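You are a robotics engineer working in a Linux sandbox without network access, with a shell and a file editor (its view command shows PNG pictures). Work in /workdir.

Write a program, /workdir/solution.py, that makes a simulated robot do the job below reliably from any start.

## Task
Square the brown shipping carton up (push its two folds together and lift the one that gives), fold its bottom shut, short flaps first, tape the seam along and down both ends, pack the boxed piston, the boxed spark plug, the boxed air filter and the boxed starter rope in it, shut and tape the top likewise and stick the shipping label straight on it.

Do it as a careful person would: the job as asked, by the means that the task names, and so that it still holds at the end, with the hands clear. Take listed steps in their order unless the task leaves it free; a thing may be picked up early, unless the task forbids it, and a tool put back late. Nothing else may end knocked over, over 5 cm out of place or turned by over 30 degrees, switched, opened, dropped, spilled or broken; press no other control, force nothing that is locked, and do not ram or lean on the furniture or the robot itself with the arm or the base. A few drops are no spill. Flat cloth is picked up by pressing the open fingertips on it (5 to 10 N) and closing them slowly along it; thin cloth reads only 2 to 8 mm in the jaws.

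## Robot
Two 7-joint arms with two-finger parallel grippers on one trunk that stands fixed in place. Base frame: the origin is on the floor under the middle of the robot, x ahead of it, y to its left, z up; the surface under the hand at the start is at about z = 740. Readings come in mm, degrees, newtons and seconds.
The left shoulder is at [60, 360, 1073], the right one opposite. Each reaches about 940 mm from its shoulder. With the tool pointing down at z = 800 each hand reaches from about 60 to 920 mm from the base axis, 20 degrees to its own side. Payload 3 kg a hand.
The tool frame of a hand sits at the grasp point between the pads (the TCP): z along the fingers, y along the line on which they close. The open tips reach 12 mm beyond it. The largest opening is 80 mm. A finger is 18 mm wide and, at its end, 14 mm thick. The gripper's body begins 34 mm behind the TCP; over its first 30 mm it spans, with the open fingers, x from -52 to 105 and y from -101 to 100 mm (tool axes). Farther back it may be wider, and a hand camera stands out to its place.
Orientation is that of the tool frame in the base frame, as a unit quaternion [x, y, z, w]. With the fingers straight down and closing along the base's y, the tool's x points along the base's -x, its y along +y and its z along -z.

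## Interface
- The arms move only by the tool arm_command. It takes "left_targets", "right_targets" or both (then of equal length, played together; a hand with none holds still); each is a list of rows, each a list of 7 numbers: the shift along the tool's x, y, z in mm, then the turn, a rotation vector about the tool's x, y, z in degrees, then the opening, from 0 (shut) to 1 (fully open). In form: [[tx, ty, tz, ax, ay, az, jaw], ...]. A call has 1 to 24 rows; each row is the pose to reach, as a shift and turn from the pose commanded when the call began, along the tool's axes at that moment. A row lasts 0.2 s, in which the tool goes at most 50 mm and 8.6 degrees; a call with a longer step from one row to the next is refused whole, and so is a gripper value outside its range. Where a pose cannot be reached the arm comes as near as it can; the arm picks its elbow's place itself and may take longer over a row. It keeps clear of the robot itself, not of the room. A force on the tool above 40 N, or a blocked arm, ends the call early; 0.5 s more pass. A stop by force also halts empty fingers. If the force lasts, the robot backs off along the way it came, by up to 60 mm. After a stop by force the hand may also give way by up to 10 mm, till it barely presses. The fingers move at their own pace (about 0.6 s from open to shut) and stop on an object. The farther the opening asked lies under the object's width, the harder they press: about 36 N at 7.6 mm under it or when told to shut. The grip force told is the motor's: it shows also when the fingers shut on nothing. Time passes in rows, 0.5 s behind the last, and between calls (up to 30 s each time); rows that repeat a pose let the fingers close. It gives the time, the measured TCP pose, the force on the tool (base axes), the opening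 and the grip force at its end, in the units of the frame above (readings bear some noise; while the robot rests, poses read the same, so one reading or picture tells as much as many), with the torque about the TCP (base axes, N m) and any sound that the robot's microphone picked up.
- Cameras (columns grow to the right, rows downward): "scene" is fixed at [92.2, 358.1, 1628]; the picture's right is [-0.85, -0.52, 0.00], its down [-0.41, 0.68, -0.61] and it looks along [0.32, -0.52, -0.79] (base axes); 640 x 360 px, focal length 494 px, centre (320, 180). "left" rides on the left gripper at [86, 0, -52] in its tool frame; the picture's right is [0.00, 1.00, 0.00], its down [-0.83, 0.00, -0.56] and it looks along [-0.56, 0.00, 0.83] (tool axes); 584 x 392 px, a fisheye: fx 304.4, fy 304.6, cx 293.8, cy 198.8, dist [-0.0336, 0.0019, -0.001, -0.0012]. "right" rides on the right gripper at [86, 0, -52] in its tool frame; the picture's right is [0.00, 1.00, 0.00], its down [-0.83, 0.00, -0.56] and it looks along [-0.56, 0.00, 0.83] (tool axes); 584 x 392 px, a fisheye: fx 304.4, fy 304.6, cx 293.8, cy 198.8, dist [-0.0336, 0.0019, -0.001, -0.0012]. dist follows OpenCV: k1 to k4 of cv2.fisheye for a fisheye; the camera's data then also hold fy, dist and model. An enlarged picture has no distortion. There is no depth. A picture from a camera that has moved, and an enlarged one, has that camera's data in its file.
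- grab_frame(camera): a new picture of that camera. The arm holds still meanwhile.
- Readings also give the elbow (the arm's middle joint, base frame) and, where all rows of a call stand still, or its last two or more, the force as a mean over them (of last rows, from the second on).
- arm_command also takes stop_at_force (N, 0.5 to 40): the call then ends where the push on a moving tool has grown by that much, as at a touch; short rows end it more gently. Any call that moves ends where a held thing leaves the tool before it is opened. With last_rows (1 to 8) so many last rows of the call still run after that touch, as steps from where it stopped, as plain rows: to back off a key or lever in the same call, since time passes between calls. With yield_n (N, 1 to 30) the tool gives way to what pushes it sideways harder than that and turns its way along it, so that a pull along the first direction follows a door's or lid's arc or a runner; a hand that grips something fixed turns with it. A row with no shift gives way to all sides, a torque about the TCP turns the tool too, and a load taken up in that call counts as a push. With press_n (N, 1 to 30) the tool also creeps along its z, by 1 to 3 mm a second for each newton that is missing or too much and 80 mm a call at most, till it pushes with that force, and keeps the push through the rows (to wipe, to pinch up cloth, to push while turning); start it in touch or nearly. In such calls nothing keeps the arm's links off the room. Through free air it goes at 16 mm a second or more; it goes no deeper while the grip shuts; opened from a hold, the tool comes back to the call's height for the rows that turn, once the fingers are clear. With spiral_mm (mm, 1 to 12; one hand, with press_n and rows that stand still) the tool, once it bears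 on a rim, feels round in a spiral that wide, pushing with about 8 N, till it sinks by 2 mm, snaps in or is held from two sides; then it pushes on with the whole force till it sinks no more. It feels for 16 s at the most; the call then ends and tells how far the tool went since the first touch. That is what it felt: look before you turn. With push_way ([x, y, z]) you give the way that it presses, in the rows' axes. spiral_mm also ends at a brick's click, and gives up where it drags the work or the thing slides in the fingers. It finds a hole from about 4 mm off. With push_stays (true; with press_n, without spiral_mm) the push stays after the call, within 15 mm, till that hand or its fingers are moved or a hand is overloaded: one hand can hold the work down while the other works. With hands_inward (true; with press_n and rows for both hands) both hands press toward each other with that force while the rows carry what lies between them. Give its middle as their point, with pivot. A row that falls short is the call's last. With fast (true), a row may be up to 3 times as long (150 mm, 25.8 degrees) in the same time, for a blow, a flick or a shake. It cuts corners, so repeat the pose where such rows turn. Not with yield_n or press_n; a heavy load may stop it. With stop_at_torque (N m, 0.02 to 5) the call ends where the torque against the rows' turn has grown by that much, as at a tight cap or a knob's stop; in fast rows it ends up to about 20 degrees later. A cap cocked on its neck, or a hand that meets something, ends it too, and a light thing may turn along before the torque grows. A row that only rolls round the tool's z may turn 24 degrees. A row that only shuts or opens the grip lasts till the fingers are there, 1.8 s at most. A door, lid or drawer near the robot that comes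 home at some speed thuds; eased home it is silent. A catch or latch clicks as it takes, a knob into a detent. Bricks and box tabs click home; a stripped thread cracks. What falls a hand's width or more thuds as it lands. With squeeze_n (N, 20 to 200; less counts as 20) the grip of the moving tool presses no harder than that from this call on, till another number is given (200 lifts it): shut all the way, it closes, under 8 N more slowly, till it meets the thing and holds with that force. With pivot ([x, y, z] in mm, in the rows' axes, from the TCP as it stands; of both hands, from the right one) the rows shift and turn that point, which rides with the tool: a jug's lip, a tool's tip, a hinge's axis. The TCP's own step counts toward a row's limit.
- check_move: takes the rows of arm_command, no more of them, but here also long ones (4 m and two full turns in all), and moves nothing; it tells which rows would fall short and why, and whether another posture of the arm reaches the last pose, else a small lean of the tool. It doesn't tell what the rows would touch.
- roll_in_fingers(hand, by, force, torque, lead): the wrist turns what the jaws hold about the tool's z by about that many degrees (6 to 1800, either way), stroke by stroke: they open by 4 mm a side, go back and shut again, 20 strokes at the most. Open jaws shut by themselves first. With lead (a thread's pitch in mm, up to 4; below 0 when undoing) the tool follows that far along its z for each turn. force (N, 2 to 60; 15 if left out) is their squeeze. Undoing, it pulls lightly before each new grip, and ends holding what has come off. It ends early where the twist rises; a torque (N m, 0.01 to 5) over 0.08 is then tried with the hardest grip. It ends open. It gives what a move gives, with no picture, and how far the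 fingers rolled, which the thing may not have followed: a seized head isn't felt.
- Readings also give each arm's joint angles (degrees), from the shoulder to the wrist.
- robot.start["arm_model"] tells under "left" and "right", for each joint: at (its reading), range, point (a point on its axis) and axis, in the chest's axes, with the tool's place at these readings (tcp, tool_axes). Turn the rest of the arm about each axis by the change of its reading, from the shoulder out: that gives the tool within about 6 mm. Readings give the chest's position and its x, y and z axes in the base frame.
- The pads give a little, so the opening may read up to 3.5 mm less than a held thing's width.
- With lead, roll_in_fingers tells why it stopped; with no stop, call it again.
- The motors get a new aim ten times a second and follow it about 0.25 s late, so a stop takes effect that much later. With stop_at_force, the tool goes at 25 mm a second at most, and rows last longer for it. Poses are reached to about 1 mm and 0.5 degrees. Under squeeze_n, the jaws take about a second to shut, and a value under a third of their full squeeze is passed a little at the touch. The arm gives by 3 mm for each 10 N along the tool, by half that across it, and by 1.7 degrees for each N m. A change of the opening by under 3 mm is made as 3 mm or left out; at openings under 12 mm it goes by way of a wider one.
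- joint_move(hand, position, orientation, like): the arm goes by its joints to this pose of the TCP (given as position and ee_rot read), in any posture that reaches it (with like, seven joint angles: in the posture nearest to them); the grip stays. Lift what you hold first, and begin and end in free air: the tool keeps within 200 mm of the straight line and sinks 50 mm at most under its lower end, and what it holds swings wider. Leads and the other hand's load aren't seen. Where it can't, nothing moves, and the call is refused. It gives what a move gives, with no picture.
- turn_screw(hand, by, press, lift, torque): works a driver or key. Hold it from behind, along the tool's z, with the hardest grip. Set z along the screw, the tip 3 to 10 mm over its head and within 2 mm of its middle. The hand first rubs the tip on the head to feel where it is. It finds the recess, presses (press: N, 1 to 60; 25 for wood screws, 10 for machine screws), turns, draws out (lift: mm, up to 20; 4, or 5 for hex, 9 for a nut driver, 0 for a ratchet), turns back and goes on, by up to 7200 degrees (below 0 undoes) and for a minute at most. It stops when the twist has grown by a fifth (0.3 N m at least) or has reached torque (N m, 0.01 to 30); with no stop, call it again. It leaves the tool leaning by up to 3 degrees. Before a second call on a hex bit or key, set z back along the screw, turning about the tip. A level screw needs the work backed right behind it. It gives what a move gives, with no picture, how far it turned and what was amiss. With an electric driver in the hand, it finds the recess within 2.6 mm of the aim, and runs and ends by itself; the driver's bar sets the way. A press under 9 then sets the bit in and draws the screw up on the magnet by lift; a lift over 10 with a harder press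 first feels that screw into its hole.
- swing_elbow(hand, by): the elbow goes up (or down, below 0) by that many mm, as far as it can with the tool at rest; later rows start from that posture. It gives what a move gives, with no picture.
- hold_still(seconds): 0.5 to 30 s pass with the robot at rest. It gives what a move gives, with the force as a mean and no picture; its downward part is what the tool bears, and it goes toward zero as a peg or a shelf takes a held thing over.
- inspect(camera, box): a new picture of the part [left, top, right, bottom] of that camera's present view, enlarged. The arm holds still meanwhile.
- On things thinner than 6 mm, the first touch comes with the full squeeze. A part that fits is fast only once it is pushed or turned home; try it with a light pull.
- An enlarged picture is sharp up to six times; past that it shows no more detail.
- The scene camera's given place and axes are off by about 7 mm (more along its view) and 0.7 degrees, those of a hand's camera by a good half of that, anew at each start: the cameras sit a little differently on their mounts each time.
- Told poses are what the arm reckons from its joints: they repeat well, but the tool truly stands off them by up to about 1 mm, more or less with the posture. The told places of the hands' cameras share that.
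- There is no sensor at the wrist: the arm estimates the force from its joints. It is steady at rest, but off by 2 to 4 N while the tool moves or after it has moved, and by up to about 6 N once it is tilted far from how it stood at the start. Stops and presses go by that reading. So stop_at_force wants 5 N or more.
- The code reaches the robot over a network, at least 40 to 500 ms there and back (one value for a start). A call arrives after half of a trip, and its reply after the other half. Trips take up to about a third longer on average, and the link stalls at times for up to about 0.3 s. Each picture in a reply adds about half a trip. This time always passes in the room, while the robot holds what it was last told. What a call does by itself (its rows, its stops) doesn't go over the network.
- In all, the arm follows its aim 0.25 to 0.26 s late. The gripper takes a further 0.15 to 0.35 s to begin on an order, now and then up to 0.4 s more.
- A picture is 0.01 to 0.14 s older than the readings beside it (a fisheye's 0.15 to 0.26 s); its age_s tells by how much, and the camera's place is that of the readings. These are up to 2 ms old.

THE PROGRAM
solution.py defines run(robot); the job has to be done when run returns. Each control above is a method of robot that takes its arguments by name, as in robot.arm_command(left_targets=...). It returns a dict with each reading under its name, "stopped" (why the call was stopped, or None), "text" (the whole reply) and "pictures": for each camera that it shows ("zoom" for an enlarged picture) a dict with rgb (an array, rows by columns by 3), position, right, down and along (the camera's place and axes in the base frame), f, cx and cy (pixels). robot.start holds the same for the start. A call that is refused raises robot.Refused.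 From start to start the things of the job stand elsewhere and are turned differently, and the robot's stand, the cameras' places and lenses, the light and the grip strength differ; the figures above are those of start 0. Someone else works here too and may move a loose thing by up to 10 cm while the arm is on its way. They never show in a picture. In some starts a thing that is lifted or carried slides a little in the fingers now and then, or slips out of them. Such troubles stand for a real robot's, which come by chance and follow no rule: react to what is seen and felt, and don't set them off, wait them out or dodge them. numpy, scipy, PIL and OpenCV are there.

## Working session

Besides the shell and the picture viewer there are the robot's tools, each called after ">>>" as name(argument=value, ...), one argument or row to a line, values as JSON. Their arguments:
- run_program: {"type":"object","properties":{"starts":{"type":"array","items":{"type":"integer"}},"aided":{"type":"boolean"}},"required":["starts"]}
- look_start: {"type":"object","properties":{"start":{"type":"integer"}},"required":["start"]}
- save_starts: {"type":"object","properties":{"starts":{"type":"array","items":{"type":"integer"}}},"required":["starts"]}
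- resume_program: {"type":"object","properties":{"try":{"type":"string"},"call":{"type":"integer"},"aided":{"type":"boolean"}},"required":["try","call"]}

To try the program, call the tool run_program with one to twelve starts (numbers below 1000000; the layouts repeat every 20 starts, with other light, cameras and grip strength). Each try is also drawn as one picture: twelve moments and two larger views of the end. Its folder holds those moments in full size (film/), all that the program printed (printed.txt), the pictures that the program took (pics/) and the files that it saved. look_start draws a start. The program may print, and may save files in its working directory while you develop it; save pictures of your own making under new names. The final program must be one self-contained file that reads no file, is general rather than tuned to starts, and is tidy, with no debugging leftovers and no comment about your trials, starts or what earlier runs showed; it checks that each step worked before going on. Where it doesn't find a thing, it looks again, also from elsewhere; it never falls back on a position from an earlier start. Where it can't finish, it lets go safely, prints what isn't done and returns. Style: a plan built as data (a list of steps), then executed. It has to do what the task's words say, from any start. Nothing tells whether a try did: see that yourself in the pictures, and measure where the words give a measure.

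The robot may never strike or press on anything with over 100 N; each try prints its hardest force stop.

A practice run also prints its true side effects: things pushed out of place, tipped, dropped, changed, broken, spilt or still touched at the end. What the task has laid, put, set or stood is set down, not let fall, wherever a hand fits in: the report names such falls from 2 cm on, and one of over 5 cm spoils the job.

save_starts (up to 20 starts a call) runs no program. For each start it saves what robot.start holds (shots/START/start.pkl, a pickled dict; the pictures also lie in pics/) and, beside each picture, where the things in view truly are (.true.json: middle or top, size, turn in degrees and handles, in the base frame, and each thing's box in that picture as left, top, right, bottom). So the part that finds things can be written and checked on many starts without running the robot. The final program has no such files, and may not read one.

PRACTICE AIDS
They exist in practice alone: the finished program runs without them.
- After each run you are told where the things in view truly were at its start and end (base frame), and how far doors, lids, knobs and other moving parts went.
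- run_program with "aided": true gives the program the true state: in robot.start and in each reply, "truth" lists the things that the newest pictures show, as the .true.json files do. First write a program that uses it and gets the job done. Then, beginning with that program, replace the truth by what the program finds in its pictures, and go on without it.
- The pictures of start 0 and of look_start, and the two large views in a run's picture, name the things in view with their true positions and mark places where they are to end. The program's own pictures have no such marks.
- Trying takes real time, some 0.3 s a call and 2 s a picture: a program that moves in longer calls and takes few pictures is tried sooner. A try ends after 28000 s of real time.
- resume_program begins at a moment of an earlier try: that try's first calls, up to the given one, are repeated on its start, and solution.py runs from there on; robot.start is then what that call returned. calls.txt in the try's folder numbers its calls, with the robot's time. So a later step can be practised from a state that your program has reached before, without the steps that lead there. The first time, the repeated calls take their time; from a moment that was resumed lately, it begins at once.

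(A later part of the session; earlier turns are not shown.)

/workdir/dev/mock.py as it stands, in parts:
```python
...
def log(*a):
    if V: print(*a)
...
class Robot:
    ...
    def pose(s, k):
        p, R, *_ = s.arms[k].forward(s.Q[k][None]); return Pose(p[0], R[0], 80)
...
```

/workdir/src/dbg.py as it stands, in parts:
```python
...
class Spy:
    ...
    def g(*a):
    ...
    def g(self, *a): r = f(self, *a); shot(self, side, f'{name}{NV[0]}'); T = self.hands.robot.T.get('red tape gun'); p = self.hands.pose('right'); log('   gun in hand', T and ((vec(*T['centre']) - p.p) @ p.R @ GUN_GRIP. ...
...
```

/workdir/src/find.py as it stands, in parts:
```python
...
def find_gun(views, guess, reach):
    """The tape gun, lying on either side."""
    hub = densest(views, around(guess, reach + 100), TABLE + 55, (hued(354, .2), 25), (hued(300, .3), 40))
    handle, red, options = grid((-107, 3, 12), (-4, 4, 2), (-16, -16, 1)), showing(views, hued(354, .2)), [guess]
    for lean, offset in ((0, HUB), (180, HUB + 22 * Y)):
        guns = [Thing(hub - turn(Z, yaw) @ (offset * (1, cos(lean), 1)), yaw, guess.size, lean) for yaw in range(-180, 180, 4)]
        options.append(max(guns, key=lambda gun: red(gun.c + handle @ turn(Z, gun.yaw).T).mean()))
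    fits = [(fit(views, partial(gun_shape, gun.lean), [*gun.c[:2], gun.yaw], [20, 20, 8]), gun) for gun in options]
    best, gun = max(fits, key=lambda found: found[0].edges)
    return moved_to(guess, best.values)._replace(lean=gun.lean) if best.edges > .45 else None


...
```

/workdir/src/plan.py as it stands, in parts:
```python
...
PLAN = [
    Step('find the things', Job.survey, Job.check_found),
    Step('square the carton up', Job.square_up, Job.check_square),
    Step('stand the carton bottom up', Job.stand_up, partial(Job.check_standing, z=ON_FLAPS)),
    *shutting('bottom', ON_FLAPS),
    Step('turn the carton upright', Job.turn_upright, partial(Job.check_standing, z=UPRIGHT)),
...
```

>>> resume_program(
  try="061_start218",
  call=210,
  aided=true,
)

```text
start 218: the program ran to its end; ended at 638 s after 74 calls; force stops 0; side effects: none; picture: runs/067_start218/film.png
truly, at the start (base frame, mm): brown shipping carton middle [547.0, -132.0, 742.0], turned -78.0 degrees; boxed piston middle [510.0, 48.0, 768.0], turned 49.0 degrees; brown shipping carton inside top [504.0, -141.0, 828.0], turned -78.0 degrees; boxed spark plug middle [432.0, 210.0, 753.0], turned 66.0 degrees; boxed air filter middle [686.0, 247.0, 757.0], turned 5.0 degrees; boxed starter rope middle [636.0, 109.0, 755.0], turned -129.0 degrees; shipping label middle [752.0, 130.0, 815.0], turned -95.0 degrees; brown shipping carton back wall middle [582.0, -298.0, 752.0], turned to 178.0 degrees (shut 90.0, open 0.0); brown shipping carton back bottom flap middle [491.0, -317.0, 752.0], turned to 0.0 degrees (shut 90.0, open 0.0); brown shipping carton back top flap middle [674.0, -278.0, 752.0], turned to 0.0 degrees (shut 90.0, open 0.0); label feeder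 middle [778.0, 127.0, 777.0], turned -95.0 degrees; red tape gun middle [594.0, -506.0, 769.0], turned 2.0 degrees; brown shipping carton front bottom flap middle [455.0, -151.0, 742.0], turned to 0.0 degrees (shut 90.0, open 0.0); brown shipping carton left wall middle [540.0, -97.0, 749.0], turned to 2.0 degrees (shut 90.0, open 0.0); brown shipping carton front top flap middle [639.0, -112.0, 742.0], turned to 0.0 degrees (shut 90.0, open 0.0); brown shipping carton left bottom flap middle [452.0, -116.0, 749.0], turned to 0.0 degrees (shut 90.0, open 0.0)
truly, at the end (base frame, mm): brown shipping carton middle [438.0, -135.0, 876.0], turned -116.0 degrees; boxed piston middle [517.0, 66.0, 768.0], turned 72.0 degrees; brown shipping carton inside top [516.0, -173.0, 921.0], turned -116.0 degrees; boxed spark plug middle [432.0, 210.0, 753.0], turned 66.0 degrees; boxed air filter middle [686.0, 247.0, 757.0], turned 5.0 degrees; boxed starter rope middle [636.0, 109.0, 755.0], turned -129.0 degrees; shipping label middle [752.0, 130.0, 815.0], turned -95.0 degrees; brown shipping carton right bottom flap middle [481.0, -247.0, 923.0], turned to 90.0 degrees (shut 90.0, open 0.0); brown shipping carton right wall middle [460.0, -285.0, 876.0], turned to 87.8 degrees (shut 90.0, open 0.0); red tape gun middle [594.0, -505.0, 769.0], turned 2.0 degrees; brown shipping carton back bottom flap middle [552.0, -198.0, 927.0], turned to 90.1 degrees (shut 90.0, open 0.0); brown shipping carton back wall middle [591.0, -218.0, 876.0], turned to 92.2 degrees (shut 90.0, open 0.0); brown shipping carton front bottom flap middle [477.0, -154.0, 927.0], turned to 90.3 degrees (shut 90.0, open 0.0); brown shipping carton right top flap middle [460.0, -285.0, 787.0], turned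 to 0.0 degrees (shut 90.0, open 0.0)
truly, parts that move: brown shipping carton back wall turns from 90 (shut) to 0 (open) degrees: 178 at the start, 92.2 to 178 on the way, 92.2 at the end; brown shipping carton back bottom flap turns from 90 (shut) to 0 (open) degrees: 0 at the start, 0 to 90.1 on the way, 90.1 at the end; brown shipping carton back top flap turns from 90 (shut) to 0 (open) degrees: 0 at the start, 0 to 1 on the way, 1 at the end; brown shipping carton front bottom flap turns from 90 (shut) to 0 (open) degrees: 0 at the start, 0 to 90.3 on the way, 90.3 at the end; brown shipping carton left wall turns from 90 (shut) to 0 (open) degrees: 2 at the start, 2 to 87.8 on the way, 87.8 at the end; brown shipping carton front top flap turns from 90 (shut) to 0 (open) degrees: 0 at the start, 0 to 1.4 on the way, 1.4 at the end; brown shipping carton left bottom flap turns from 90 (shut) to 0 (open) degrees: 0 at the start, 0 to 90 on the way, 90 at the end; brown shipping carton right bottom flap turns from 90 (shut) to 0 (open) degrees: 90 at the start, 90 to 90 on the way, 90 at the end
```

```bash
cd /workdir && cut -c1-170 runs/067_start218/log.txt | sed 's/ | q[rl].*//' | grep -v 'ready+25$' | head -70
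```

```text
   v01 gun .66,1.00/.75,1.00/.38,1.00 [ 512.5 -528. ] -21.1 err [-0.8 -0.5] -0.1 1s
   v01 gun .66,1.00/.75,1.00/.38,1.00 [ 512.6 -527.9] -21.0 err [-0.7 -0.5] 0.0 1s
   jm right [  62.  -48.  -51.  108.  -36.  103. -146.]
  . #7 grasp+3 | r z839 d[ 0.2  0.5 -0.1] F[ 2.7  1.8 -2. ] w45.8
   v02 gun .50,1.00/.07,1.00/.16,1.00 [ 509.9 -531.5] -20.7 err [-3.4 -4.1] 0.3 1s
  . #10 grasp+7 | r z804 d[-0.5 -0.  -0.1] F[ 1.8  1.5 -2.9] w45.8
  . #11 grasp+8 | r z769 d[-0.9 -0.3 -0.1] F[ 0.3  0.8 -1.9] w45.8
  . #12 grasp+10 | r z769 d[-0.9 -0.4 -0.1] F[ 0.3  0.8 -2. ] w21.8 g23 T[-2. -9. 22.]
  . #13 grasp+12 | r z804 d[-1.  -0.4 -0.3] F[-0.9  2.2 -6. ] w22.0 g23 T[-15.   4.   6.]
  . #14 grasp+14 | r z1270 d[-0.9 -0.3 -0.1] F[ 0.1 -0.4 -5.5] w22.0 g23 T[ 9. 18. 15.]
   MOVED red tape gun [ 554. -525.  769.] [518.0, -511.0, 1146.0] -21.0 70
   gun in hand (array([ 93. ,  17.8, -92.2]), -21.0, 70)
  . #17 put_back+3 | r z1270 d[-1.  -0.5  0.1] F[-0.9  0.7 -5.9] w22.0 g24 T[5. 1. 7.]
   jm right [ 71. -48. -61.  98. -43. 106.   6.]
  . #20 put_back+5 | r z793 d[ 0.   0.5 -0.3] F[ 0.2  1.2 -2.3] w22.0 g23 T[ -2. -16.  10.]
  . #21 put_back+6 | r z757 d[0. 0. 0.] F[-0.2  2.1  0.7] w21.8 g23 T[-11.  -6.   7.]
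  . #22 put_back+7 | r z757 d[0.4 0.3 0. ] F[-0.6  0.3 -1.3] w45.8
  . #23 put_back+9 | r z793 d[-0.3  0.6 -0.4] F[ 0.9  1.9 -1. ] w45.8
  . #25 put_back+10
   MOVED red tape gun [ 519. -512. 1147.] [575.0, -616.0, 767.0] 0.0 176
   v03 gun .24,1.00/.31,1.00/.64,1.00 [ 535.9 -597.8] 0.8 err [-2.   1.3] 0.8 1s
   jm right [  55.  -48.  -54.  106.  -38.  104. -179.]
  . #31 grasp+3 | r z828 d[-0.2  0.7  0.4] F[-1.2 -0.4 -1.7] w45.8
   v04 gun .54,1.00/.08,1.00/.16,1.00 [ 541.1 -603.1] -0.4 err [ 3.2 -4. ] -0.4 1s
  . #34 grasp+7 | r z792 d[-0.3  0.1 -0.7] F[ 0.5  0.5 -0.2] w45.8
  . #35 grasp+8 | r z758 d[ 0.2 -0.2 -0.2] F[-0.5  1.4 -1.4] w45.8
  . #36 grasp+10 | r z758 d[ 0.  -0.4 -0.2] F[-0.8  1.3 -0.7] w22.0 g23 T[-10.  -8.   3.]
  . #37 grasp+12 | r z792 d[-0.6 -0.  -0.8] F[ 0.8  2.9 -2.8] w22.0 g22 T[-2. 27. 11.]
  . #38 grasp+14 | r z1270 d[-0.3  0.1 -0.5] F[ 0.7  1.  -7.4] w22.0 g23 T[ 4. 17.  9.]
   MOVED red tape gun [ 575. -616.  767.] [485.0, -615.0, 1143.0] 2.0 109
   gun in hand (array([ 93.2, -17.3, -94.8]), 2.0, 109)
  . #40 put_back+3 | r z1270 d[-0.4  0.1 -0.1] F[-0.8  1.1 -5.5] w21.8 g23 T[ 2. -1.  8.]
   jm right [ 72. -50. -60.  97. -44. 107.   8.]
  . #43 put_back+5 | r z805 d[-0.5  0.4  1.1] F[ 0.3  2.3 -0.4] w22.0 g23 T[-38. -26.   8.]
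  . #44 put_back+6 | r z769 d[0. 0. 0.] F[-1.5  1.5  1.6] w22.0 g22 T[-12.  -4.  13.]
  . #45 put_back+7 | r z769 d[0. 0. 0.] F[-0.9  1.6  2.4] w46.0
  . #46 put_back+9 | r z804 d[ 0.1 -0.8  0.2] F[-0.3  0.5 -3.1] w46.0
  . #48 put_back+10
   MOVED red tape gun [ 485. -615. 1143.] [576.0, -582.0, 769.0] 0.0 0
   v05 gun .75,1.00/.75,1.00/.39,1.00 [ 538.8 -600.3] -0.5 err [-0.1 -1.4] -0.5 1s
   jm right [  60.  -56.  -57.  113.  -49.   76. -172.]
  . #54 grasp+3 | r z839 d[0.1 0.5 0.1] F[-0.3  2.3 -1.2] w46.0
   v06 gun .72,1.00/.72,1.00/.40,1.00 [ 536.5 -605. ] -0.7 err [-2.4 -6.1] -0.7 1s
  . #57 grasp+7 | r z803 d[-0.3  0.6 -0.8] F[ 0.8 -1.4  0.3] w46.0
  . #58 grasp+8 | r z769 d[-0.3  0.2 -0.2] F[ 1.8  1.6 -0.9] w46.0
  . #59 grasp+10 | r z769 d[-0.5  0.1 -0.2] F[ 1.   1.8 -1.3] w22.0 g23 T[-9.  8. 22.]
  . #60 grasp+12 | r z804 d[-0.9 -0.9  0.2] F[ 2.1 -0.1 -4.6] w22.0 g23 T[-14.  49.   0.]
  . #61 grasp+14 | r z1270 d[-0.7 -0.4 -0.1] F[ 0.9  1.5 -4.6] w22.0 g23 T[-26.  35.   8.]
   MOVED red tape gun [ 576. -582.  769.] [576.0, -583.0, 1270.0] 0.0 1
   gun in hand (array([37.8, 18. ,  0.2]), 0.0, 1)
  . #63 put_back+3 | r z1270 d[-0.6 -0.2 -0.1] F[ 0.5  1.7 -4.4] w22.0 g23 T[-25.  32.  11.]
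  . #64 ready+25 | r z1270 d[-0.5 -1.3 -0.2] F[-1.1 -0.8 -6.4] w22.0 g22 T[-5.  5.  8.]
  . #65 put_back+5 | r z804 d[-0.5 -0.3 -0.2] F[-0.3  0.5 -4.1] w22.0 g23 T[-21.  13.  11.]
  . #66 put_back+6 | r z769 d[0. 0. 0.] F[-2.   1.5 -2.8] w22.0 g23 T[-11. -12.   9.]
  . #67 put_back+7 | r z769 d[0.2 0.2 0.1] F[-1.9  1.9 -1.2] w46.0
  . #68 put_back+9 | r z803 d[-0.1 -0.2 -0.6] F[ 0.4  1.2 -1.7] w46.0
  . #69 put_back+10
True
   MOVED red tape gun [ 576. -583. 1270.] [594.0, -505.0, 769.0] 2.0 0
   jm right [-14.  12.  -1.  91.  -7. 104. -15.]
   v07 gun .75,1.00/.75,1.00/.39,1.00 [ 557.4 -523.8] 2.1 err [-0.1 -0.6] 0.1 1s
```

```bash
cd /workdir && sed -i 's/lean=gun.lean) if best.edges > .45/lean=gun.lean) if best.edges > .4/' src/find.py
cat > dev/sum <<'E'
#!/bin/bash
# dev/sum NNN : troubles of each start of a run
for d in /workdir/runs/$1_*; do echo "## $(basename $d) $(grep '^==' $d/log.txt | tail -1) grip $(grep -o ' g[0-9]* T' $d/log.txt | sort | uniq -c | sort -rn | head -1 | awk '{print $2}')"
awk '/^== /{s=$2} /PRINT|STOP|REFUSED|leant|out of reach|thud|Traceback|Error/{ if ($0 !~ /held thing left the tool; the commanded pose is now the measured one$/ || (s!=3&&s!=4&&s!=14&&s!=15)) print s": "$0}' $d/log.txt | sed 's/; the commanded pose.*//; s/  */ /g' | cut -c1-${2:-170} | head -${3:-8}; done
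E
chmod +x dev/sum; OMP_NUM_THREADS=1 python3 dev/mock.py 7 | cut -c1-300; src/mk
```

```text
7 e430 t944 c383 cpu38 [ 630. -130.]270>[-15.   0.]270 L[75] berth[ 532. -180.] L[77]
ok 1733 lines
```

>>> run_program(
  starts=[402,412,413,403,419,405,406,418],
  aided=true,
)

```text
start 402: the program ran to its end; ended at 422 s after 196 calls; force stops 0; side effects: none; picture: runs/068_start402/film.png
truly, at the start (base frame, mm): brown shipping carton middle [400.0, -113.0, 742.0], turned -81.0 degrees; boxed piston middle [337.0, 72.0, 768.0], turned -147.0 degrees; brown shipping carton inside top [356.0, -120.0, 828.0], turned -81.0 degrees; boxed spark plug middle [286.0, 224.0, 753.0], turned -74.0 degrees; boxed air filter middle [413.0, 319.0, 757.0], turned -176.0 degrees; boxed starter rope middle [450.0, 114.0, 755.0], turned 18.0 degrees; shipping label middle [567.0, 167.0, 815.0], turned -97.0 degrees; label feeder middle [593.0, 163.0, 777.0], turned -97.0 degrees; brown shipping carton back top flap middle [519.0, -266.0, 752.0], turned to 0.0 degrees (shut 90.0, open 0.0); brown shipping carton front top flap middle [492.0, -98.0, 742.0], turned to 0.0 degrees (shut 90.0, open 0.0); brown shipping carton left top flap middle [483.0, -64.0, 749.0], turned to 0.0 degrees (shut 90.0, open 0.0); brown shipping carton back wall middle [426.0, -280.0, 752.0], turned to 178.0 degrees (shut 90.0, open 0.0); carton leaflet middle [759.0, -203.0, 873.0], turned -102.0 degrees; brown shipping carton left wall middle [394.0, -78.0, 749.0], turned to 2.0 degrees (shut 90.0, open 0.0); brown shipping carton right wall middle [432.0, -315.0, 745.0], turned to 2.0 degrees (shut 90.0, open 0.0); brown shipping carton back bottom flap middle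 [334.0, -295.0, 752.0], turned to 0.0 degrees (shut 90.0, open 0.0)
truly, at the end (base frame, mm): brown shipping carton middle [361.0, -176.0, 876.0], turned -105.0 degrees; boxed piston middle [337.0, 72.0, 768.0], turned -147.0 degrees; brown shipping carton inside top [445.0, -199.0, 921.0], turned -105.0 degrees; boxed spark plug middle [286.0, 224.0, 753.0], turned -74.0 degrees; boxed air filter middle [413.0, 319.0, 757.0], turned -176.0 degrees; boxed starter rope middle [450.0, 114.0, 755.0], turned 18.0 degrees; shipping label middle [567.0, 167.0, 815.0], turned -97.0 degrees; brown shipping carton right bottom flap middle [425.0, -276.0, 925.0], turned to 87.6 degrees (shut 90.0, open 0.0); brown shipping carton right wall middle [413.0, -318.0, 876.0], turned to 89.1 degrees (shut 90.0, open 0.0); brown shipping carton back bottom flap middle [499.0, -216.0, 958.0], turned to 43.8 degrees (shut 90.0, open 0.0); red tape gun middle [444.0, -506.0, 769.0], turned 2.0 degrees; brown shipping carton front bottom flap middle [387.0, -183.0, 961.0], turned to 38.9 degrees (shut 90.0, open 0.0); brown shipping carton right top flap middle [413.0, -318.0, 787.0], turned to 0.0 degrees (shut 90.0, open 0.0); brown shipping carton back wall middle [528.0, -224.0, 876.0], turned to 90.9 degrees (shut 90.0, open 0.0); label feeder middle [593.0, 163.0, 777.0], turned -97.0 degrees; brown shipping carton left bottom flap middle [464.0, -124.0, 925.0], turned to 87.3 degrees (shut 90.0, open 0.0)
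truly, parts that move: brown shipping carton back top flap turns from 90 (shut) to 0 (open) degrees: 0 at the start, -3.7 to 4 on the way, 1.1 at the end; brown shipping carton front top flap turns from 90 (shut) to 0 (open) degrees: 0 at the start, -2.2 to 5.7 on the way, 1 at the end; brown shipping carton left top flap turns from 90 (shut) to 0 (open) degrees: 0 at the start, 0 to 0 on the way, -0 at the end; brown shipping carton back wall turns from 90 (shut) to 0 (open) degrees: 178 at the start, 45 to 178 on the way, 90.9 at the end; brown shipping carton left wall turns from 90 (shut) to 0 (open) degrees: 2 at the start, 2 to 135 on the way, 89.1 at the end; brown shipping carton right wall turns from 90 (shut) to 0 (open) degrees: 2 at the start, 2 to 135 on the way, 89.1 at the end; brown shipping carton back bottom flap turns from 90 (shut) to 0 (open) degrees: 0 at the start, -1.5 to 88.9 on the way, 43.8 at the end; brown shipping carton right bottom flap turns from 90 (shut) to 0 (open) degrees: -0 at the start, -0 to 155.3 on the way, 87.6 at the end
Trying to tape the bottom: the tape gun is no longer where it was.
Trying to tape the bottom: the seam is not taped.
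Trying to tape the bottom: the tape gun is no longer where it was.
Trying to tape the bottom: the seam is not taped.
Trying to tape the bottom: the tape gun is no longer where it was.
Trying to tape the bottom: the seam is not taped.
GAVE UP tape the bottom

start 412: the program ran to its end; ended at 480 s after 194 calls; force stops 0; side effects: none; picture: runs/068_start412/film.png
truly, at the start (base frame, mm): brown shipping carton middle [526.0, -108.0, 742.0], turned -63.0 degrees; boxed piston middle [702.0, 282.0, 768.0], turned 49.0 degrees; brown shipping carton inside top [486.0, -128.0, 828.0], turned -63.0 degrees; boxed spark plug middle [425.0, 104.0, 753.0], turned 106.0 degrees; boxed air filter middle [627.0, 197.0, 757.0], turned -174.0 degrees; boxed starter rope middle [506.0, 104.0, 755.0], turned 100.0 degrees; shipping label middle [733.0, 150.0, 815.0], turned -77.0 degrees; brown shipping carton back bottom flap middle [519.0, -302.0, 752.0], turned to 0.0 degrees (shut 90.0, open 0.0); brown shipping carton back wall middle [602.0, -260.0, 752.0], turned to 178.0 degrees (shut 90.0, open 0.0); brown shipping carton back top flap middle [686.0, -218.0, 752.0], turned to 0.0 degrees (shut 90.0, open 0.0); brown shipping carton front bottom flap middle [442.0, -150.0, 742.0], turned to 0.0 degrees (shut 90.0, open 0.0); label feeder middle [758.0, 156.0, 777.0], turned -77.0 degrees; brown shipping carton left bottom flap middle [430.0, -117.0, 749.0], turned to 0.0 degrees (shut 90.0, open 0.0); brown shipping carton left wall middle [510.0, -77.0, 749.0], turned to 2.0 degrees (shut 90.0, open 0.0); red tape gun middle [594.0, -506.0, 769.0], turned 2.0 degrees; brown shipping carton front top flap middle [610.0, -66.0, 742.0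], turned to 0.0 degrees (shut 90.0, open 0.0)
truly, at the end (base frame, mm): brown shipping carton middle [425.0, -146.0, 876.0], turned -113.0 degrees; boxed piston middle [702.0, 282.0, 768.0], turned 49.0 degrees; brown shipping carton inside top [505.0, -180.0, 921.0], turned -113.0 degrees; boxed spark plug middle [425.0, 104.0, 753.0], turned 106.0 degrees; boxed air filter middle [627.0, 197.0, 757.0], turned -174.0 degrees; boxed starter rope middle [476.0, 191.0, 755.0], turned 103.0 degrees; shipping label middle [733.0, 150.0, 815.0], turned -77.0 degrees; brown shipping carton right bottom flap middle [474.0, -254.0, 925.0], turned to 87.8 degrees (shut 90.0, open 0.0); brown shipping carton right wall middle [457.0, -293.0, 876.0], turned to 89.0 degrees (shut 90.0, open 0.0); brown shipping carton back bottom flap middle [556.0, -204.0, 958.0], turned to 44.6 degrees (shut 90.0, open 0.0); brown shipping carton front bottom flap middle [451.0, -157.0, 960.0], turned to 40.2 degrees (shut 90.0, open 0.0); red tape gun middle [594.0, -506.0, 769.0], turned 2.0 degrees; brown shipping carton right top flap middle [457.0, -293.0, 787.0], turned to 0.0 degrees (shut 90.0, open 0.0); brown shipping carton back wall middle [584.0, -216.0, 876.0], turned to 91.0 degrees (shut 90.0, open 0.0)
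truly, parts that move: brown shipping carton back bottom flap turns from 90 (shut) to 0 (open) degrees: 0 at the start, -1.8 to 89 on the way, 44.6 at the end; brown shipping carton back wall turns from 90 (shut) to 0 (open) degrees: 178 at the start, 45 to 178 on the way, 91 at the end; brown shipping carton back top flap turns from 90 (shut) to 0 (open) degrees: 0 at the start, -3.6 to 4.9 on the way, 1 at the end; brown shipping carton front bottom flap turns from 90 (shut) to 0 (open) degrees: 0 at the start, -1.5 to 88.5 on the way, 40.2 at the end; brown shipping carton left bottom flap turns from 90 (shut) to 0 (open) degrees: 0 at the start, -0.1 to 154.4 on the way, 87.5 at the end; brown shipping carton left wall turns from 90 (shut) to 0 (open) degrees: 2 at the start, 2 to 135 on the way, 89 at the end; brown shipping carton front top flap turns from 90 (shut) to 0 (open) degrees: 0 at the start, -2.2 to 5.7 on the way, 1.2 at the end; brown shipping carton left top flap turns from 90 (shut) to 0 (open) degrees: 0 at the start, 0 to 0 on the way, -0 at the end
Trying to tape the bottom: the tape gun is no longer where it was.
Trying to tape the bottom: the seam is not taped.
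Trying to tape the bottom: the tape gun is no longer where it was.
Trying to tape the bottom: the seam is not taped.
Trying to tape the bottom: the tape gun is no longer where it was.
Trying to tape the bottom: the seam is not taped.
GAVE UP tape the bottom

start 413: the program ran to its end; ended at 1371 s after 586 calls; force stops 0; side effects: none; picture: runs/068_start413/film.png
truly, at the start (base frame, mm): brown shipping carton middle [580.0, -95.0, 742.0], turned -90.0 degrees; boxed piston middle [519.0, 248.0, 768.0], turned -150.0 degrees; brown shipping carton inside top [535.0, -95.0, 828.0], turned -90.0 degrees; boxed spark plug middle [625.0, 142.0, 753.0], turned -115.0 degrees; boxed air filter middle [640.0, 289.0, 757.0], turned -136.0 degrees; boxed starter rope middle [502.0, 122.0, 755.0], turned 109.0 degrees; shipping label middle [720.0, 150.0, 815.0], turned -90.0 degrees; brown shipping carton back top flap middle [674.0, -265.0, 752.0], turned to 0.0 degrees (shut 90.0, open 0.0); brown shipping carton back wall middle [580.0, -265.0, 752.0], turned to 178.0 degrees (shut 90.0, open 0.0); brown shipping carton front top flap middle [674.0, -95.0, 742.0], turned to 0.0 degrees (shut 90.0, open 0.0); label feeder middle [746.0, 150.0, 777.0], turned -90.0 degrees; brown shipping carton back bottom flap middle [486.0, -265.0, 752.0], turned to 0.0 degrees (shut 90.0, open 0.0); brown shipping carton left top flap middle [670.0, -60.0, 749.0], turned to 0.0 degrees (shut 90.0, open 0.0); brown shipping carton left wall middle [580.0, -60.0, 749.0], turned to 2.0 degrees (shut 90.0, open 0.0); brown shipping carton front bottom flap middle [486.0, -95.0, 742.0], turned to 0.0 degrees (shut 90.0, open 0.0); brown shipping carton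 left bottom flap middle [490.0, -60.0, 749.0], turned to 0.0 degrees (shut 90.0, open 0.0)
truly, at the end (base frame, mm): brown shipping carton middle [581.0, -240.0, 792.0], turned -126.0 degrees; shipping label middle [473.0, -171.0, 845.0], turned 143.0 degrees; brown shipping carton right top flap middle [464.0, -252.0, 839.0], turned to 89.9 degrees (shut 90.0, open 0.0); red tape gun middle [597.0, -512.0, 769.0], turned 0.0 degrees; brown shipping carton right wall middle [438.0, -287.0, 792.0], turned to 89.2 degrees (shut 90.0, open 0.0); brown shipping carton front top flap middle [546.0, -214.0, 843.0], turned to 90.2 degrees (shut 90.0, open 0.0)
truly, parts that move: brown shipping carton back top flap turns from 90 (shut) to 0 (open) degrees: 0 at the start, -3.5 to 90.3 on the way, 90.2 at the end; brown shipping carton back wall turns from 90 (shut) to 0 (open) degrees: 178 at the start, 45 to 178 on the way, 90.8 at the end; brown shipping carton front top flap turns from 90 (shut) to 0 (open) degrees: 0 at the start, -2.4 to 90.3 on the way, 90.2 at the end; brown shipping carton back bottom flap turns from 90 (shut) to 0 (open) degrees: 0 at the start, -1.3 to 90.3 on the way, 90 at the end; brown shipping carton left top flap turns from 90 (shut) to 0 (open) degrees: 0 at the start, -0.1 to 154.2 on the way, 89.9 at the end; brown shipping carton left wall turns from 90 (shut) to 0 (open) degrees: 2 at the start, 2 to 135 on the way, 89.2 at the end; brown shipping carton front bottom flap turns from 90 (shut) to 0 (open) degrees: 0 at the start, -1.9 to 90.3 on the way, 90 at the end; brown shipping carton left bottom flap turns from 90 (shut) to 0 (open) degrees: 0 at the start, -0.1 to 153.3 on the way, 89.7 at the end
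Trying to pack the piston: stopped in row 6 (left hand): the held thing left the tool; the commanded pose is now the measured one.
Trying to pack the piston: the piston is not in the carton.
Trying to pack the spark plug: there is no room for the hand.
Trying to pack the spark plug: the spark plug is not in the carton.
Trying to pack the air filter: stopped in row 3 (left hand): the held thing left the tool; the commanded pose is now the measured one.
Trying to pack the air filter: the air filter is not in the carton.
done

start 403: the program ran to its end; ended at 1679 s after 725 calls; force stops 0; side effects: none; picture: runs/068_start403/film.png
truly, at the start (base frame, mm): brown shipping carton middle [505.0, -54.0, 742.0], turned -82.0 degrees; boxed piston middle [410.0, 161.0, 768.0], turned -121.0 degrees; brown shipping carton inside top [461.0, -61.0, 828.0], turned -82.0 degrees; boxed spark plug middle [431.0, 283.0, 753.0], turned 68.0 degrees; boxed air filter middle [534.0, 198.0, 757.0], turned -176.0 degrees; boxed starter rope middle [553.0, 120.0, 755.0], turned 91.0 degrees; shipping label middle [633.0, 238.0, 815.0], turned -87.0 degrees; brown shipping carton back wall middle [530.0, -223.0, 752.0], turned to 178.0 degrees (shut 90.0, open 0.0); brown shipping carton back top flap middle [623.0, -209.0, 752.0], turned to 0.0 degrees (shut 90.0, open 0.0); brown shipping carton back bottom flap middle [437.0, -236.0, 752.0], turned to 0.0 degrees (shut 90.0, open 0.0); label feeder middle [659.0, 240.0, 777.0], turned -87.0 degrees; brown shipping carton left wall middle [500.0, -20.0, 749.0], turned to 2.0 degrees (shut 90.0, open 0.0); brown shipping carton front top flap middle [598.0, -41.0, 742.0], turned to 0.0 degrees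 (shut 90.0, open 0.0); brown shipping carton front bottom flap middle [413.0, -68.0, 742.0], turned to 0.0 degrees (shut 90.0, open 0.0); brown shipping carton left top flap middle [589.0, -7.0, 749.0], turned to 0.0 degrees (shut 90.0, open 0.0); brown shipping carton left bottom flap middle [411.0, -33.0, 749.0], turned to 0.0 degrees (shut 90.0, open 0.0)
truly, at the end (base frame, mm): brown shipping carton middle [564.0, -239.0, 792.0], turned -123.0 degrees; shipping label middle [633.0, 238.0, 815.0], turned -87.0 degrees; brown shipping carton right top flap middle [447.0, -259.0, 839.0], turned to 90.0 degrees (shut 90.0, open 0.0); red tape gun middle [552.0, -461.0, 769.0], turned -2.0 degrees; brown shipping carton right wall middle [424.0, -296.0, 792.0], turned to 88.8 degrees (shut 90.0, open 0.0); label feeder middle [659.0, 240.0, 777.0], turned -87.0 degrees; brown shipping carton front top flap middle [527.0, -216.0, 843.0], turned to 90.2 degrees (shut 90.0, open 0.0)
truly, parts that move: brown shipping carton back wall turns from 90 (shut) to 0 (open) degrees: 178 at the start, 45 to 178 on the way, 91.2 at the end; brown shipping carton back top flap turns from 90 (shut) to 0 (open) degrees: 0 at the start, -3.2 to 90.3 on the way, 90.3 at the end; brown shipping carton back bottom flap turns from 90 (shut) to 0 (open) degrees: 0 at the start, -1.5 to 90.3 on the way, 90 at the end; brown shipping carton left wall turns from 90 (shut) to 0 (open) degrees: 2 at the start, 2 to 135 on the way, 88.8 at the end; brown shipping carton front top flap turns from 90 (shut) to 0 (open) degrees: 0 at the start, -2.5 to 90.3 on the way, 90.2 at the end; brown shipping carton front bottom flap turns from 90 (shut) to 0 (open) degrees: 0 at the start, -2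 to 90.3 on the way, 90 at the end; brown shipping carton left top flap turns from 90 (shut) to 0 (open) degrees: 0 at the start, -0.6 to 156.4 on the way, 90 at the end; brown shipping carton left bottom flap turns from 90 (shut) to 0 (open) degrees: 0 at the start, -0.5 to 156.4 on the way, 89.8 at the end
Trying to tape the bottom: the tape does not run down the left end.
Trying to tape the top: the tape does not run down the left end.
Trying to tape the top: the tape does not run down the left end.
Trying to tape the top: the tape does not run down the left end.
GAVE UP tape the top

start 419: the program ran to its end; ended at 1543 s after 736 calls; force stops 0; side effects: none; picture: runs/068_start419/film.png
truly, at the start (base frame, mm): brown shipping carton middle [625.0, -93.0, 742.0], turned -107.0 degrees; boxed piston middle [496.0, 129.0, 768.0], turned 58.0 degrees; brown shipping carton inside top [583.0, -80.0, 828.0], turned -107.0 degrees; boxed spark plug middle [448.0, 313.0, 753.0], turned -64.0 degrees; boxed air filter middle [547.0, 309.0, 757.0], turned 109.0 degrees; boxed starter rope middle [579.0, 135.0, 755.0], turned -175.0 degrees; shipping label middle [676.0, 149.0, 815.0], turned -105.0 degrees; carton leaflet middle [869.0, -178.0, 873.0], turned -100.0 degrees; brown shipping carton back wall middle [576.0, -255.0, 752.0], turned to 178.0 degrees (shut 90.0, open 0.0); brown shipping carton back top flap middle [666.0, -282.0, 752.0], turned to 0.0 degrees (shut 90.0, open 0.0); brown shipping carton left wall middle [635.0, -59.0, 749.0], turned to 2.0 degrees (shut 90.0, open 0.0); brown shipping carton front top flap middle [715.0, -119.0, 742.0], turned to 0.0 degrees (shut 90.0, open 0.0); brown shipping carton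 left top flap middle [721.0, -85.0, 749.0], turned to 0.0 degrees (shut 90.0, open 0.0); label feeder middle [701.0, 142.0, 777.0], turned -105.0 degrees; brown shipping carton back bottom flap middle [487.0, -228.0, 752.0], turned to 0.0 degrees (shut 90.0, open 0.0); brown shipping carton front bottom flap middle [535.0, -66.0, 742.0], turned to 0.0 degrees (shut 90.0, open 0.0)
truly, at the end (base frame, mm): brown shipping carton middle [582.0, -243.0, 792.0], turned -125.0 degrees; shipping label middle [474.0, -172.0, 845.0], turned 144.0 degrees; brown shipping carton right top flap middle [465.0, -257.0, 839.0], turned to 89.9 degrees (shut 90.0, open 0.0); brown shipping carton right wall middle [440.0, -292.0, 792.0], turned to 89.5 degrees (shut 90.0, open 0.0); red tape gun middle [604.0, -517.0, 769.0], turned 1.0 degrees; brown shipping carton front top flap middle [547.0, -218.0, 843.0], turned to 90.2 degrees (shut 90.0, open 0.0)
truly, parts that move: brown shipping carton back wall turns from 90 (shut) to 0 (open) degrees: 178 at the start, 45 to 178 on the way, 90.5 at the end; brown shipping carton back top flap turns from 90 (shut) to 0 (open) degrees: 0 at the start, -3.5 to 90.3 on the way, 90.2 at the end; brown shipping carton left wall turns from 90 (shut) to 0 (open) degrees: 2 at the start, 2 to 135 on the way, 89.5 at the end; brown shipping carton front top flap turns from 90 (shut) to 0 (open) degrees: 0 at the start, -2 to 90.3 on the way, 90.2 at the end; brown shipping carton left top flap turns from 90 (shut) to 0 (open) degrees: 0 at the start, -0.3 to 153.7 on the way, 89.9 at the end; brown shipping carton back bottom flap turns from 90 (shut) to 0 (open) degrees: 0 at the start, -1.4 to 90.3 on the way, 90 at the end; brown shipping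 carton front bottom flap turns from 90 (shut) to 0 (open) degrees: 0 at the start, -2 to 90.3 on the way, 90 at the end; brown shipping carton left bottom flap turns from 90 (shut) to 0 (open) degrees: 0 at the start, -0.1 to 155.6 on the way, 89.7 at the end
Trying to tape the bottom: the tape does not run down the left end.
Trying to tape the bottom: the tape does not run down the left end.
Trying to pack the air filter: the left arm finds no way there.
Trying to pack the air filter: the air filter is not in the carton.
done

start 405: the program ran to its end; ended at 1199 s after 566 calls; force stops 2, the hardest at 40 N; side effects: none; picture: runs/068_start405/film.png
truly, at the start (base frame, mm): brown shipping carton middle [390.0, -67.0, 742.0], turned -90.0 degrees; boxed piston middle [473.0, 143.0, 768.0], turned -25.0 degrees; brown shipping carton inside top [345.0, -67.0, 828.0], turned -90.0 degrees; boxed spark plug middle [376.0, 122.0, 753.0], turned 89.0 degrees; boxed air filter middle [414.0, 241.0, 757.0], turned -115.0 degrees; boxed starter rope middle [507.0, 383.0, 755.0], turned -95.0 degrees; shipping label middle [657.0, 142.0, 815.0], turned -54.0 degrees; brown shipping carton front top flap middle [484.0, -67.0, 742.0], turned to 0.0 degrees (shut 90.0, open 0.0); brown shipping carton left top flap middle [480.0, -32.0, 749.0], turned to 0.0 degrees (shut 90.0, open 0.0); brown shipping carton back top flap middle [483.0, -237.0, 752.0], turned to 0.0 degrees (shut 90.0, open 0.0); label feeder middle [678.0, 157.0, 777.0], turned -54.0 degrees; carton leaflet middle [785.0, -230.0, 873.0], turned -96.0 degrees; brown shipping carton right top flap middle [479.0, -272.0, 745.0], turned to -0.0 degrees (shut 90.0,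 open 0.0); brown shipping carton left wall middle [390.0, -32.0, 749.0], turned to 2.0 degrees (shut 90.0, open 0.0); brown shipping carton back wall middle [389.0, -237.0, 752.0], turned to 178.0 degrees (shut 90.0, open 0.0); brown shipping carton right wall middle [389.0, -272.0, 745.0], turned to 2.0 degrees (shut 90.0, open 0.0)
truly, at the end (base frame, mm): brown shipping carton middle [542.0, -239.0, 792.0], turned -120.0 degrees; shipping label middle [431.0, -184.0, 845.0], turned 151.0 degrees; red tape gun middle [497.0, -460.0, 769.0], turned 1.0 degrees; brown shipping carton right top flap middle [426.0, -265.0, 839.0], turned to 89.9 degrees (shut 90.0, open 0.0); brown shipping carton right wall middle [405.0, -303.0, 792.0], turned to 89.2 degrees (shut 90.0, open 0.0); brown shipping carton front top flap middle [504.0, -218.0, 843.0], turned to 90.2 degrees (shut 90.0, open 0.0); brown shipping carton back top flap middle [427.0, -176.0, 843.0], turned to 90.2 degrees (shut 90.0, open 0.0)
truly, parts that move: brown shipping carton front top flap turns from 90 (shut) to 0 (open) degrees: 0 at the start, -3 to 90.3 on the way, 90.2 at the end; brown shipping carton left top flap turns from 90 (shut) to 0 (open) degrees: 0 at the start, 0 to 157.3 on the way, 89.9 at the end; brown shipping carton back top flap turns from 90 (shut) to 0 (open) degrees: 0 at the start, -3.9 to 90.3 on the way, 90.2 at the end; brown shipping carton right top flap turns from 90 (shut) to 0 (open) degrees: -0 at the start, -0 to 155.6 on the way, 89.9 at the end; brown shipping carton left wall turns from 90 (shut) to 0 (open) degrees: 2 at the start, 2 to 135 on the way, 89.2 at the end; brown shipping carton back wall turns from 90 (shut) to 0 (open) degrees: 178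 at the start, 45 to 178 on the way, 90.8 at the end; brown shipping carton right wall turns from 90 (shut) to 0 (open) degrees: 2 at the start, 2 to 135 on the way, 89.2 at the end; brown shipping carton right bottom flap turns from 90 (shut) to 0 (open) degrees: -0 at the start, -0 to 157.4 on the way, 89.7 at the end
Trying to turn the carton upright: stopped in row 9 (right hand): the force on the tool passed its limit at 40 N (the readings are from after the stop); the commanded pose is now the measured one.
Trying to turn the carton upright: the carton has not been turned.
Trying to turn the carton upright: stopped in row 9 (right hand): the force on the tool passed its limit at 40 N (the readings are from after the stop); the commanded pose is now the measured one.
Trying to turn the carton upright: the carton has not been turned.
done

start 406: the program ran to its end; ended at 914 s after 380 calls; force stops 0; side effects: none; picture: runs/068_start406/film.png
truly, at the start (base frame, mm): brown shipping carton middle [477.0, -141.0, 742.0], turned -10.0 degrees; boxed piston middle [421.0, 69.0, 768.0], turned -45.0 degrees; brown shipping carton inside top [470.0, -185.0, 828.0], turned -10.0 degrees; boxed spark plug middle [410.0, 267.0, 753.0], turned -120.0 degrees; boxed air filter middle [545.0, 341.0, 757.0], turned 159.0 degrees; boxed starter rope middle [531.0, 146.0, 755.0], turned -133.0 degrees; shipping label middle [703.0, 159.0, 815.0], turned -86.0 degrees; brown shipping carton back bottom flap middle [628.0, -264.0, 752.0], turned to 0.0 degrees (shut 90.0, open 0.0); brown shipping carton front bottom flap middle [461.0, -234.0, 742.0], turned to 0.1 degrees (shut 90.0, open 0.0); label feeder middle [729.0, 161.0, 777.0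], turned -86.0 degrees; brown shipping carton left bottom flap middle [427.0, -223.0, 749.0], turned to 0.0 degrees (shut 90.0, open 0.0); brown shipping carton back wall middle [645.0, -172.0, 752.0], turned to 178.0 degrees (shut 90.0, open 0.0); brown shipping carton left wall middle [443.0, -135.0, 749.0], turned to 2.0 degrees (shut 90.0, open 0.0); red tape gun middle [544.0, -506.0, 769.0], turned 2.0 degrees; brown shipping carton back top flap middle [661.0, -79.0, 752.0], turned to 0.0 degrees (shut 90.0, open 0.0); brown shipping carton front top flap middle [494.0, -49.0, 742.0], turned to 0.0 degrees (shut 90.0, open 0.0)
truly, at the end (base frame, mm): brown shipping carton middle [410.0, -155.0, 876.0], turned -115.0 degrees; boxed piston middle [433.0, 90.0, 768.0], turned -15.0 degrees; brown shipping carton inside top [488.0, -192.0, 921.0], turned -115.0 degrees; boxed spark plug middle [410.0, 267.0, 753.0], turned -120.0 degrees; boxed air filter middle [545.0, 341.0, 757.0], turned 159.0 degrees; boxed starter rope middle [531.0, 146.0, 755.0], turned -133.0 degrees; shipping label middle [703.0, 159.0, 815.0], turned -86.0 degrees; brown shipping carton right bottom flap middle [455.0, -266.0, 923.0], turned to 90.0 degrees (shut 90.0, open 0.0); brown shipping carton right wall middle [436.0, -305.0, 876.0], turned to 87.9 degrees (shut 90.0, open 0.0); brown shipping carton back bottom flap middle [525.0, -216.0, 927.0], turned to 90.1 degrees (shut 90.0, open 0.0); red tape gun middle [546.0, -509.0, 769.0], turned 1.0 degrees; brown shipping carton front bottom flap middle [449.0, -173.0, 927.0], turned to 90.3 degrees (shut 90.0, open 0.0); brown shipping carton back wall middle [565.0, -234.0, 876.0], turned to 92.1 degrees (shut 90.0, open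 0.0); brown shipping carton right top flap middle [436.0, -304.0, 787.0], turned to 0.8 degrees (shut 90.0, open 0.0)
truly, parts that move: brown shipping carton back bottom flap turns from 90 (shut) to 0 (open) degrees: 0 at the start, -1.4 to 90.3 on the way, 90.1 at the end; brown shipping carton front bottom flap turns from 90 (shut) to 0 (open) degrees: 0.1 at the start, -1.7 to 90.3 on the way, 90.3 at the end; brown shipping carton left bottom flap turns from 90 (shut) to 0 (open) degrees: 0 at the start, -0.4 to 153.8 on the way, 90 at the end; brown shipping carton back wall turns from 90 (shut) to 0 (open) degrees: 178 at the start, 45 to 178 on the way, 92.1 at the end; brown shipping carton left wall turns from 90 (shut) to 0 (open) degrees: 2 at the start, 2 to 135 on the way, 87.9 at the end; brown shipping carton back top flap turns from 90 (shut) to 0 (open) degrees: 0 at the start, -2.4 to 6.3 on the way, 1.2 at the end; brown shipping carton front top flap turns from 90 (shut) to 0 (open) degrees: 0 at the start, -1.4 to 5.2 on the way, 1.6 at the end; brown shipping carton left top flap turns from 90 (shut) to 0 (open) degrees: 0 at the start, 0 to 0 on the way, 0 at the end
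Trying to square the carton up: out of reach.
Trying to square the carton up: the carton does not stay square.
Trying to tape the bottom: the tape does not run down the right end.
Trying to tape the bottom: the tape does not run down the right end.
Trying to tape the bottom: the tape does not run down the right end.
GAVE UP tape the bottom

start 418: the program ran to its end; ended at 757 s after 367 calls; force stops 3, the hardest at 51 N; side effects: none; picture: runs/068_start418/film.png
truly, at the start (base frame, mm): brown shipping carton middle [547.0, -132.0, 742.0], turned -78.0 degrees; boxed piston middle [510.0, 48.0, 768.0], turned 49.0 degrees; brown shipping carton inside top [504.0, -141.0, 828.0], turned -78.0 degrees; boxed spark plug middle [432.0, 209.0, 753.0], turned 66.0 degrees; boxed air filter middle [686.0, 246.0, 757.0], turned 5.0 degrees; boxed starter rope middle [636.0, 108.0, 755.0], turned -129.0 degrees; shipping label middle [752.0, 129.0, 815.0], turned -95.0 degrees; brown shipping carton back wall middle [582.0, -298.0, 752.0], turned to 178.0 degrees (shut 90.0, open 0.0); brown shipping carton back top flap middle [674.0, -279.0, 752.0], turned to 0.0 degrees (shut 90.0, open 0.0); brown shipping carton left wall middle [540.0, -98.0, 749.0], turned to 2.0 degrees (shut 90.0, open 0.0); label feeder middle [778.0, 127.0, 777.0], turned -95.0 degrees; brown shipping carton front top flap middle [639.0, -113.0, 742.0], turned to 0.0 degrees (shut 90.0, open 0.0); brown shipping carton left top flap middle [628.0, -79.0, 749.0], turned to 0.0 degrees (shut 90.0, open 0.0); brown shipping carton back bottom flap middle [491.0, -318.0, 752.0], turned to 0.0 degrees (shut 90.0, open 0.0); brown shipping carton front bottom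 flap middle [455.0, -151.0, 742.0], turned to 0.0 degrees (shut 90.0, open 0.0); brown shipping carton left bottom flap middle [452.0, -116.0, 749.0], turned to 0.0 degrees (shut 90.0, open 0.0)
truly, at the end (base frame, mm): brown shipping carton middle [444.0, -145.0, 876.0], turned -120.0 degrees; boxed piston middle [514.0, 63.0, 768.0], turned 39.0 degrees; brown shipping carton inside top [519.0, -188.0, 921.0], turned -120.0 degrees; boxed spark plug middle [432.0, 209.0, 753.0], turned 66.0 degrees; boxed air filter middle [686.0, 246.0, 757.0], turned 5.0 degrees; boxed starter rope middle [636.0, 108.0, 755.0], turned -129.0 degrees; shipping label middle [752.0, 129.0, 815.0], turned -95.0 degrees; brown shipping carton right bottom flap middle [479.0, -259.0, 923.0], turned to 89.9 degrees (shut 90.0, open 0.0); brown shipping carton right wall middle [457.0, -296.0, 876.0], turned to 87.9 degrees (shut 90.0, open 0.0); brown shipping carton back bottom flap middle [554.0, -215.0, 927.0], turned to 89.9 degrees (shut 90.0, open 0.0); red tape gun middle [579.0, -563.0, 769.0], turned 15.0 degrees; brown shipping carton front bottom flap middle [481.0, -166.0, 927.0], turned to 90.2 degrees (shut 90.0, open 0.0); brown shipping carton right top flap middle [457.0, -295.0, 787.0], turned to 1.3 degrees (shut 90.0, open 0.0); brown shipping carton back wall middle [591.0, -236.0, 876.0], turned to 92.1 degrees (shut 90.0, open 0.0)
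truly, parts that move: brown shipping carton back wall turns from 90 (shut) to 0 (open) degrees: 178 at the start, 45 to 178 on the way, 92.1 at the end; brown shipping carton back top flap turns from 90 (shut) to 0 (open) degrees: 0 at the start, -3.6 to 6.6 on the way, 2.1 at the end; brown shipping carton left wall turns from 90 (shut) to 0 (open) degrees: 2 at the start, 2 to 135 on the way, 87.9 at the end; brown shipping carton front top flap turns from 90 (shut) to 0 (open) degrees: 0 at the start, -2.2 to 4.9 on the way, -0.8 at the end; brown shipping carton left top flap turns from 90 (shut) to 0 (open) degrees: 0 at the start, 0 to 7.4 on the way, 1.4 at the end; brown shipping carton back bottom flap turns from 90 (shut) to 0 (open) degrees: 0 at the start, -1.5 to 90.3 on the way, 89.9 at the end; brown shipping carton front bottom flap turns from 90 (shut) to 0 (open) degrees: 0 at the start, -1.6 to 90.3 on the way, 90.2 at the end; brown shipping carton left bottom flap turns from 90 (shut) to 0 (open) degrees: 0 at the start, -0.2 to 154 on the way, 89.9 at the end
Trying to turn the carton upright: stopped in row 9 (right hand): the force on the tool passed its limit at 40 N (the readings are from after the stop); the commanded pose is now the measured one.
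Trying to turn the carton upright: the carton has not been turned.
Trying to pack the piston: stopped in row 1 (left hand): the held thing left the tool; the commanded pose is now the measured one.
Trying to pack the piston: the piston is not in the carton.
Trying to pack the piston: stopped in row 3 (left hand): the force on the tool passed its limit at 47 N (the readings are from after the stop); the commanded pose is now the measured one.
Trying to pack the piston: the piston is not in the carton.
Trying to pack the piston: stopped in row 4 (left hand): the force on the tool passed its limit at 51 N (the readings are from after the stop); the commanded pose is now the measured one.
Trying to pack the piston: the piston is not in the carton.
GAVE UP pack the piston
```

```bash
cd /workdir; dev/sum 068
```

```text
## 068_start402 == 7 tape the bottom [289s] #137 real 296 grip g35
7: PRINT Trying to tape the bottom: the tape gun is no longer where it was.
7: PRINT Trying to tape the bottom: the seam is not taped.
7: PRINT Trying to tape the bottom: the tape gun is no longer where it was.
7: PRINT Trying to tape the bottom: the seam is not taped.
7: PRINT Trying to tape the bottom: the tape gun is no longer where it was.
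7: PRINT Trying to tape the bottom: the seam is not taped.
7: PRINT GAVE UP tape the bottom
## 068_start403 == 18 tape the top [1126s] #492 real 1123 grip g20
7: PRINT Trying to tape the bottom: the tape does not run down the left end.
18: PRINT Trying to tape the top: the tape does not run down the left end.
18: PRINT Trying to tape the top: the tape does not run down the left end.
18: PRINT Trying to tape the top: the tape does not run down the left end.
18: PRINT GAVE UP tape the top
## 068_start405 == end [1199s] real 1244 grip g23
9: STOP #228 stopped in row 9 (right hand): the force on the tool passed its limit at 40 N (the readings are from after the stop)
9: PRINT Trying to turn the carton upright: stopped in row 9 (right hand): the force on the tool passed its limit at 40 N (the readings are from after the stop)
9: PRINT Trying to turn the carton upright: the carton has not been turned.
9: STOP #249 stopped in row 9 (right hand): the force on the tool passed its limit at 40 N (the readings are from after the stop)
9: PRINT Trying to turn the carton upright: stopped in row 9 (right hand): the force on the tool passed its limit at 40 N (the readings are from after the stop)
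9: PRINT Trying to turn the carton upright: the carton has not been turned.
## 068_start406 == 7 tape the bottom [385s] #158 real 383 grip g36
1: > #33 left hand out of reach, approached as far as the arm can: row 3 (row 3: the arm would meet the other arm; short by 16.0 mm and 0.0 degrees)
1: PRINT Trying to square the carton up: out of reach.
1: PRINT Trying to square the carton up: the carton does not stay square.
7: PRINT Trying to tape the bottom: the tape does not run down the right end.
7: PRINT Trying to tape the bottom: the tape does not run down the right end.
7: PRINT Trying to tape the bottom: the tape does not run down the right end.
7: PRINT GAVE UP tape the bottom
## 068_start412 == 7 tape the bottom [327s] #134 real 326 grip g21
7: PRINT Trying to tape the bottom: the tape gun is no longer where it was.
7: PRINT Trying to tape the bottom: the seam is not taped.
7: PRINT Trying to tape the bottom: the tape gun is no longer where it was.
7: PRINT Trying to tape the bottom: the seam is not taped.
7: PRINT Trying to tape the bottom: the tape gun is no longer where it was.
7: PRINT Trying to tape the bottom: the seam is not taped.
7: PRINT GAVE UP tape the bottom
## 068_start413 == end [1370s] real 1413 grip g29
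10: STOP #232 stopped in row 6 (left hand): the held thing left the tool
10: PRINT Trying to pack the piston: stopped in row 6 (left hand): the held thing left the tool
10: PRINT Trying to pack the piston: the piston is not in the carton.
11: PRINT Trying to pack the spark plug: there is no room for the hand.
11: PRINT Trying to pack the spark plug: the spark plug is not in the carton.
12: STOP #343 stopped in row 3 (left hand): the held thing left the tool
12: PRINT Trying to pack the air filter: stopped in row 3 (left hand): the held thing left the tool
12: PRINT Trying to pack the air filter: the air filter is not in the carton.
## 068_start418 == 10 pack the piston [552s] #258 real 590 grip g42
9: STOP #223 stopped in row 9 (right hand): the force on the tool passed its limit at 40 N (the readings are from after the stop)
9: PRINT Trying to turn the carton upright: stopped in row 9 (right hand): the force on the tool passed its limit at 40 N (the readings are from after the stop)
9: PRINT Trying to turn the carton upright: the carton has not been turned.
10: STOP #271 stopped in row 1 (left hand): the held thing left the tool
10: PRINT Trying to pack the piston: stopped in row 1 (left hand): the held thing left the tool
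10: PRINT Trying to pack the piston: the piston is not in the carton.
10: STOP #306 stopped in row 3 (left hand): the force on the tool passed its limit at 47 N (the readings are from after the stop)
10: PRINT Trying to pack the piston: stopped in row 3 (left hand): the force on the tool passed its limit at 47 N (the readings are from after the stop)
## 068_start419 == end [1543s] real 1708 grip g21
7: PRINT Trying to tape the bottom: the tape does not run down the left end.
7: PRINT Trying to tape the bottom: the tape does not run down the left end.
12: REFUSED joint_move it found no way there; nothing moved
12: REFUSED joint_move it found no way there; nothing moved
12: PRINT Trying to pack the air filter: the left arm finds no way there.
12: PRINT Trying to pack the air filter: the air filter is not in the carton.
20: REFUSED joint_move it found no way there; nothing moved
```

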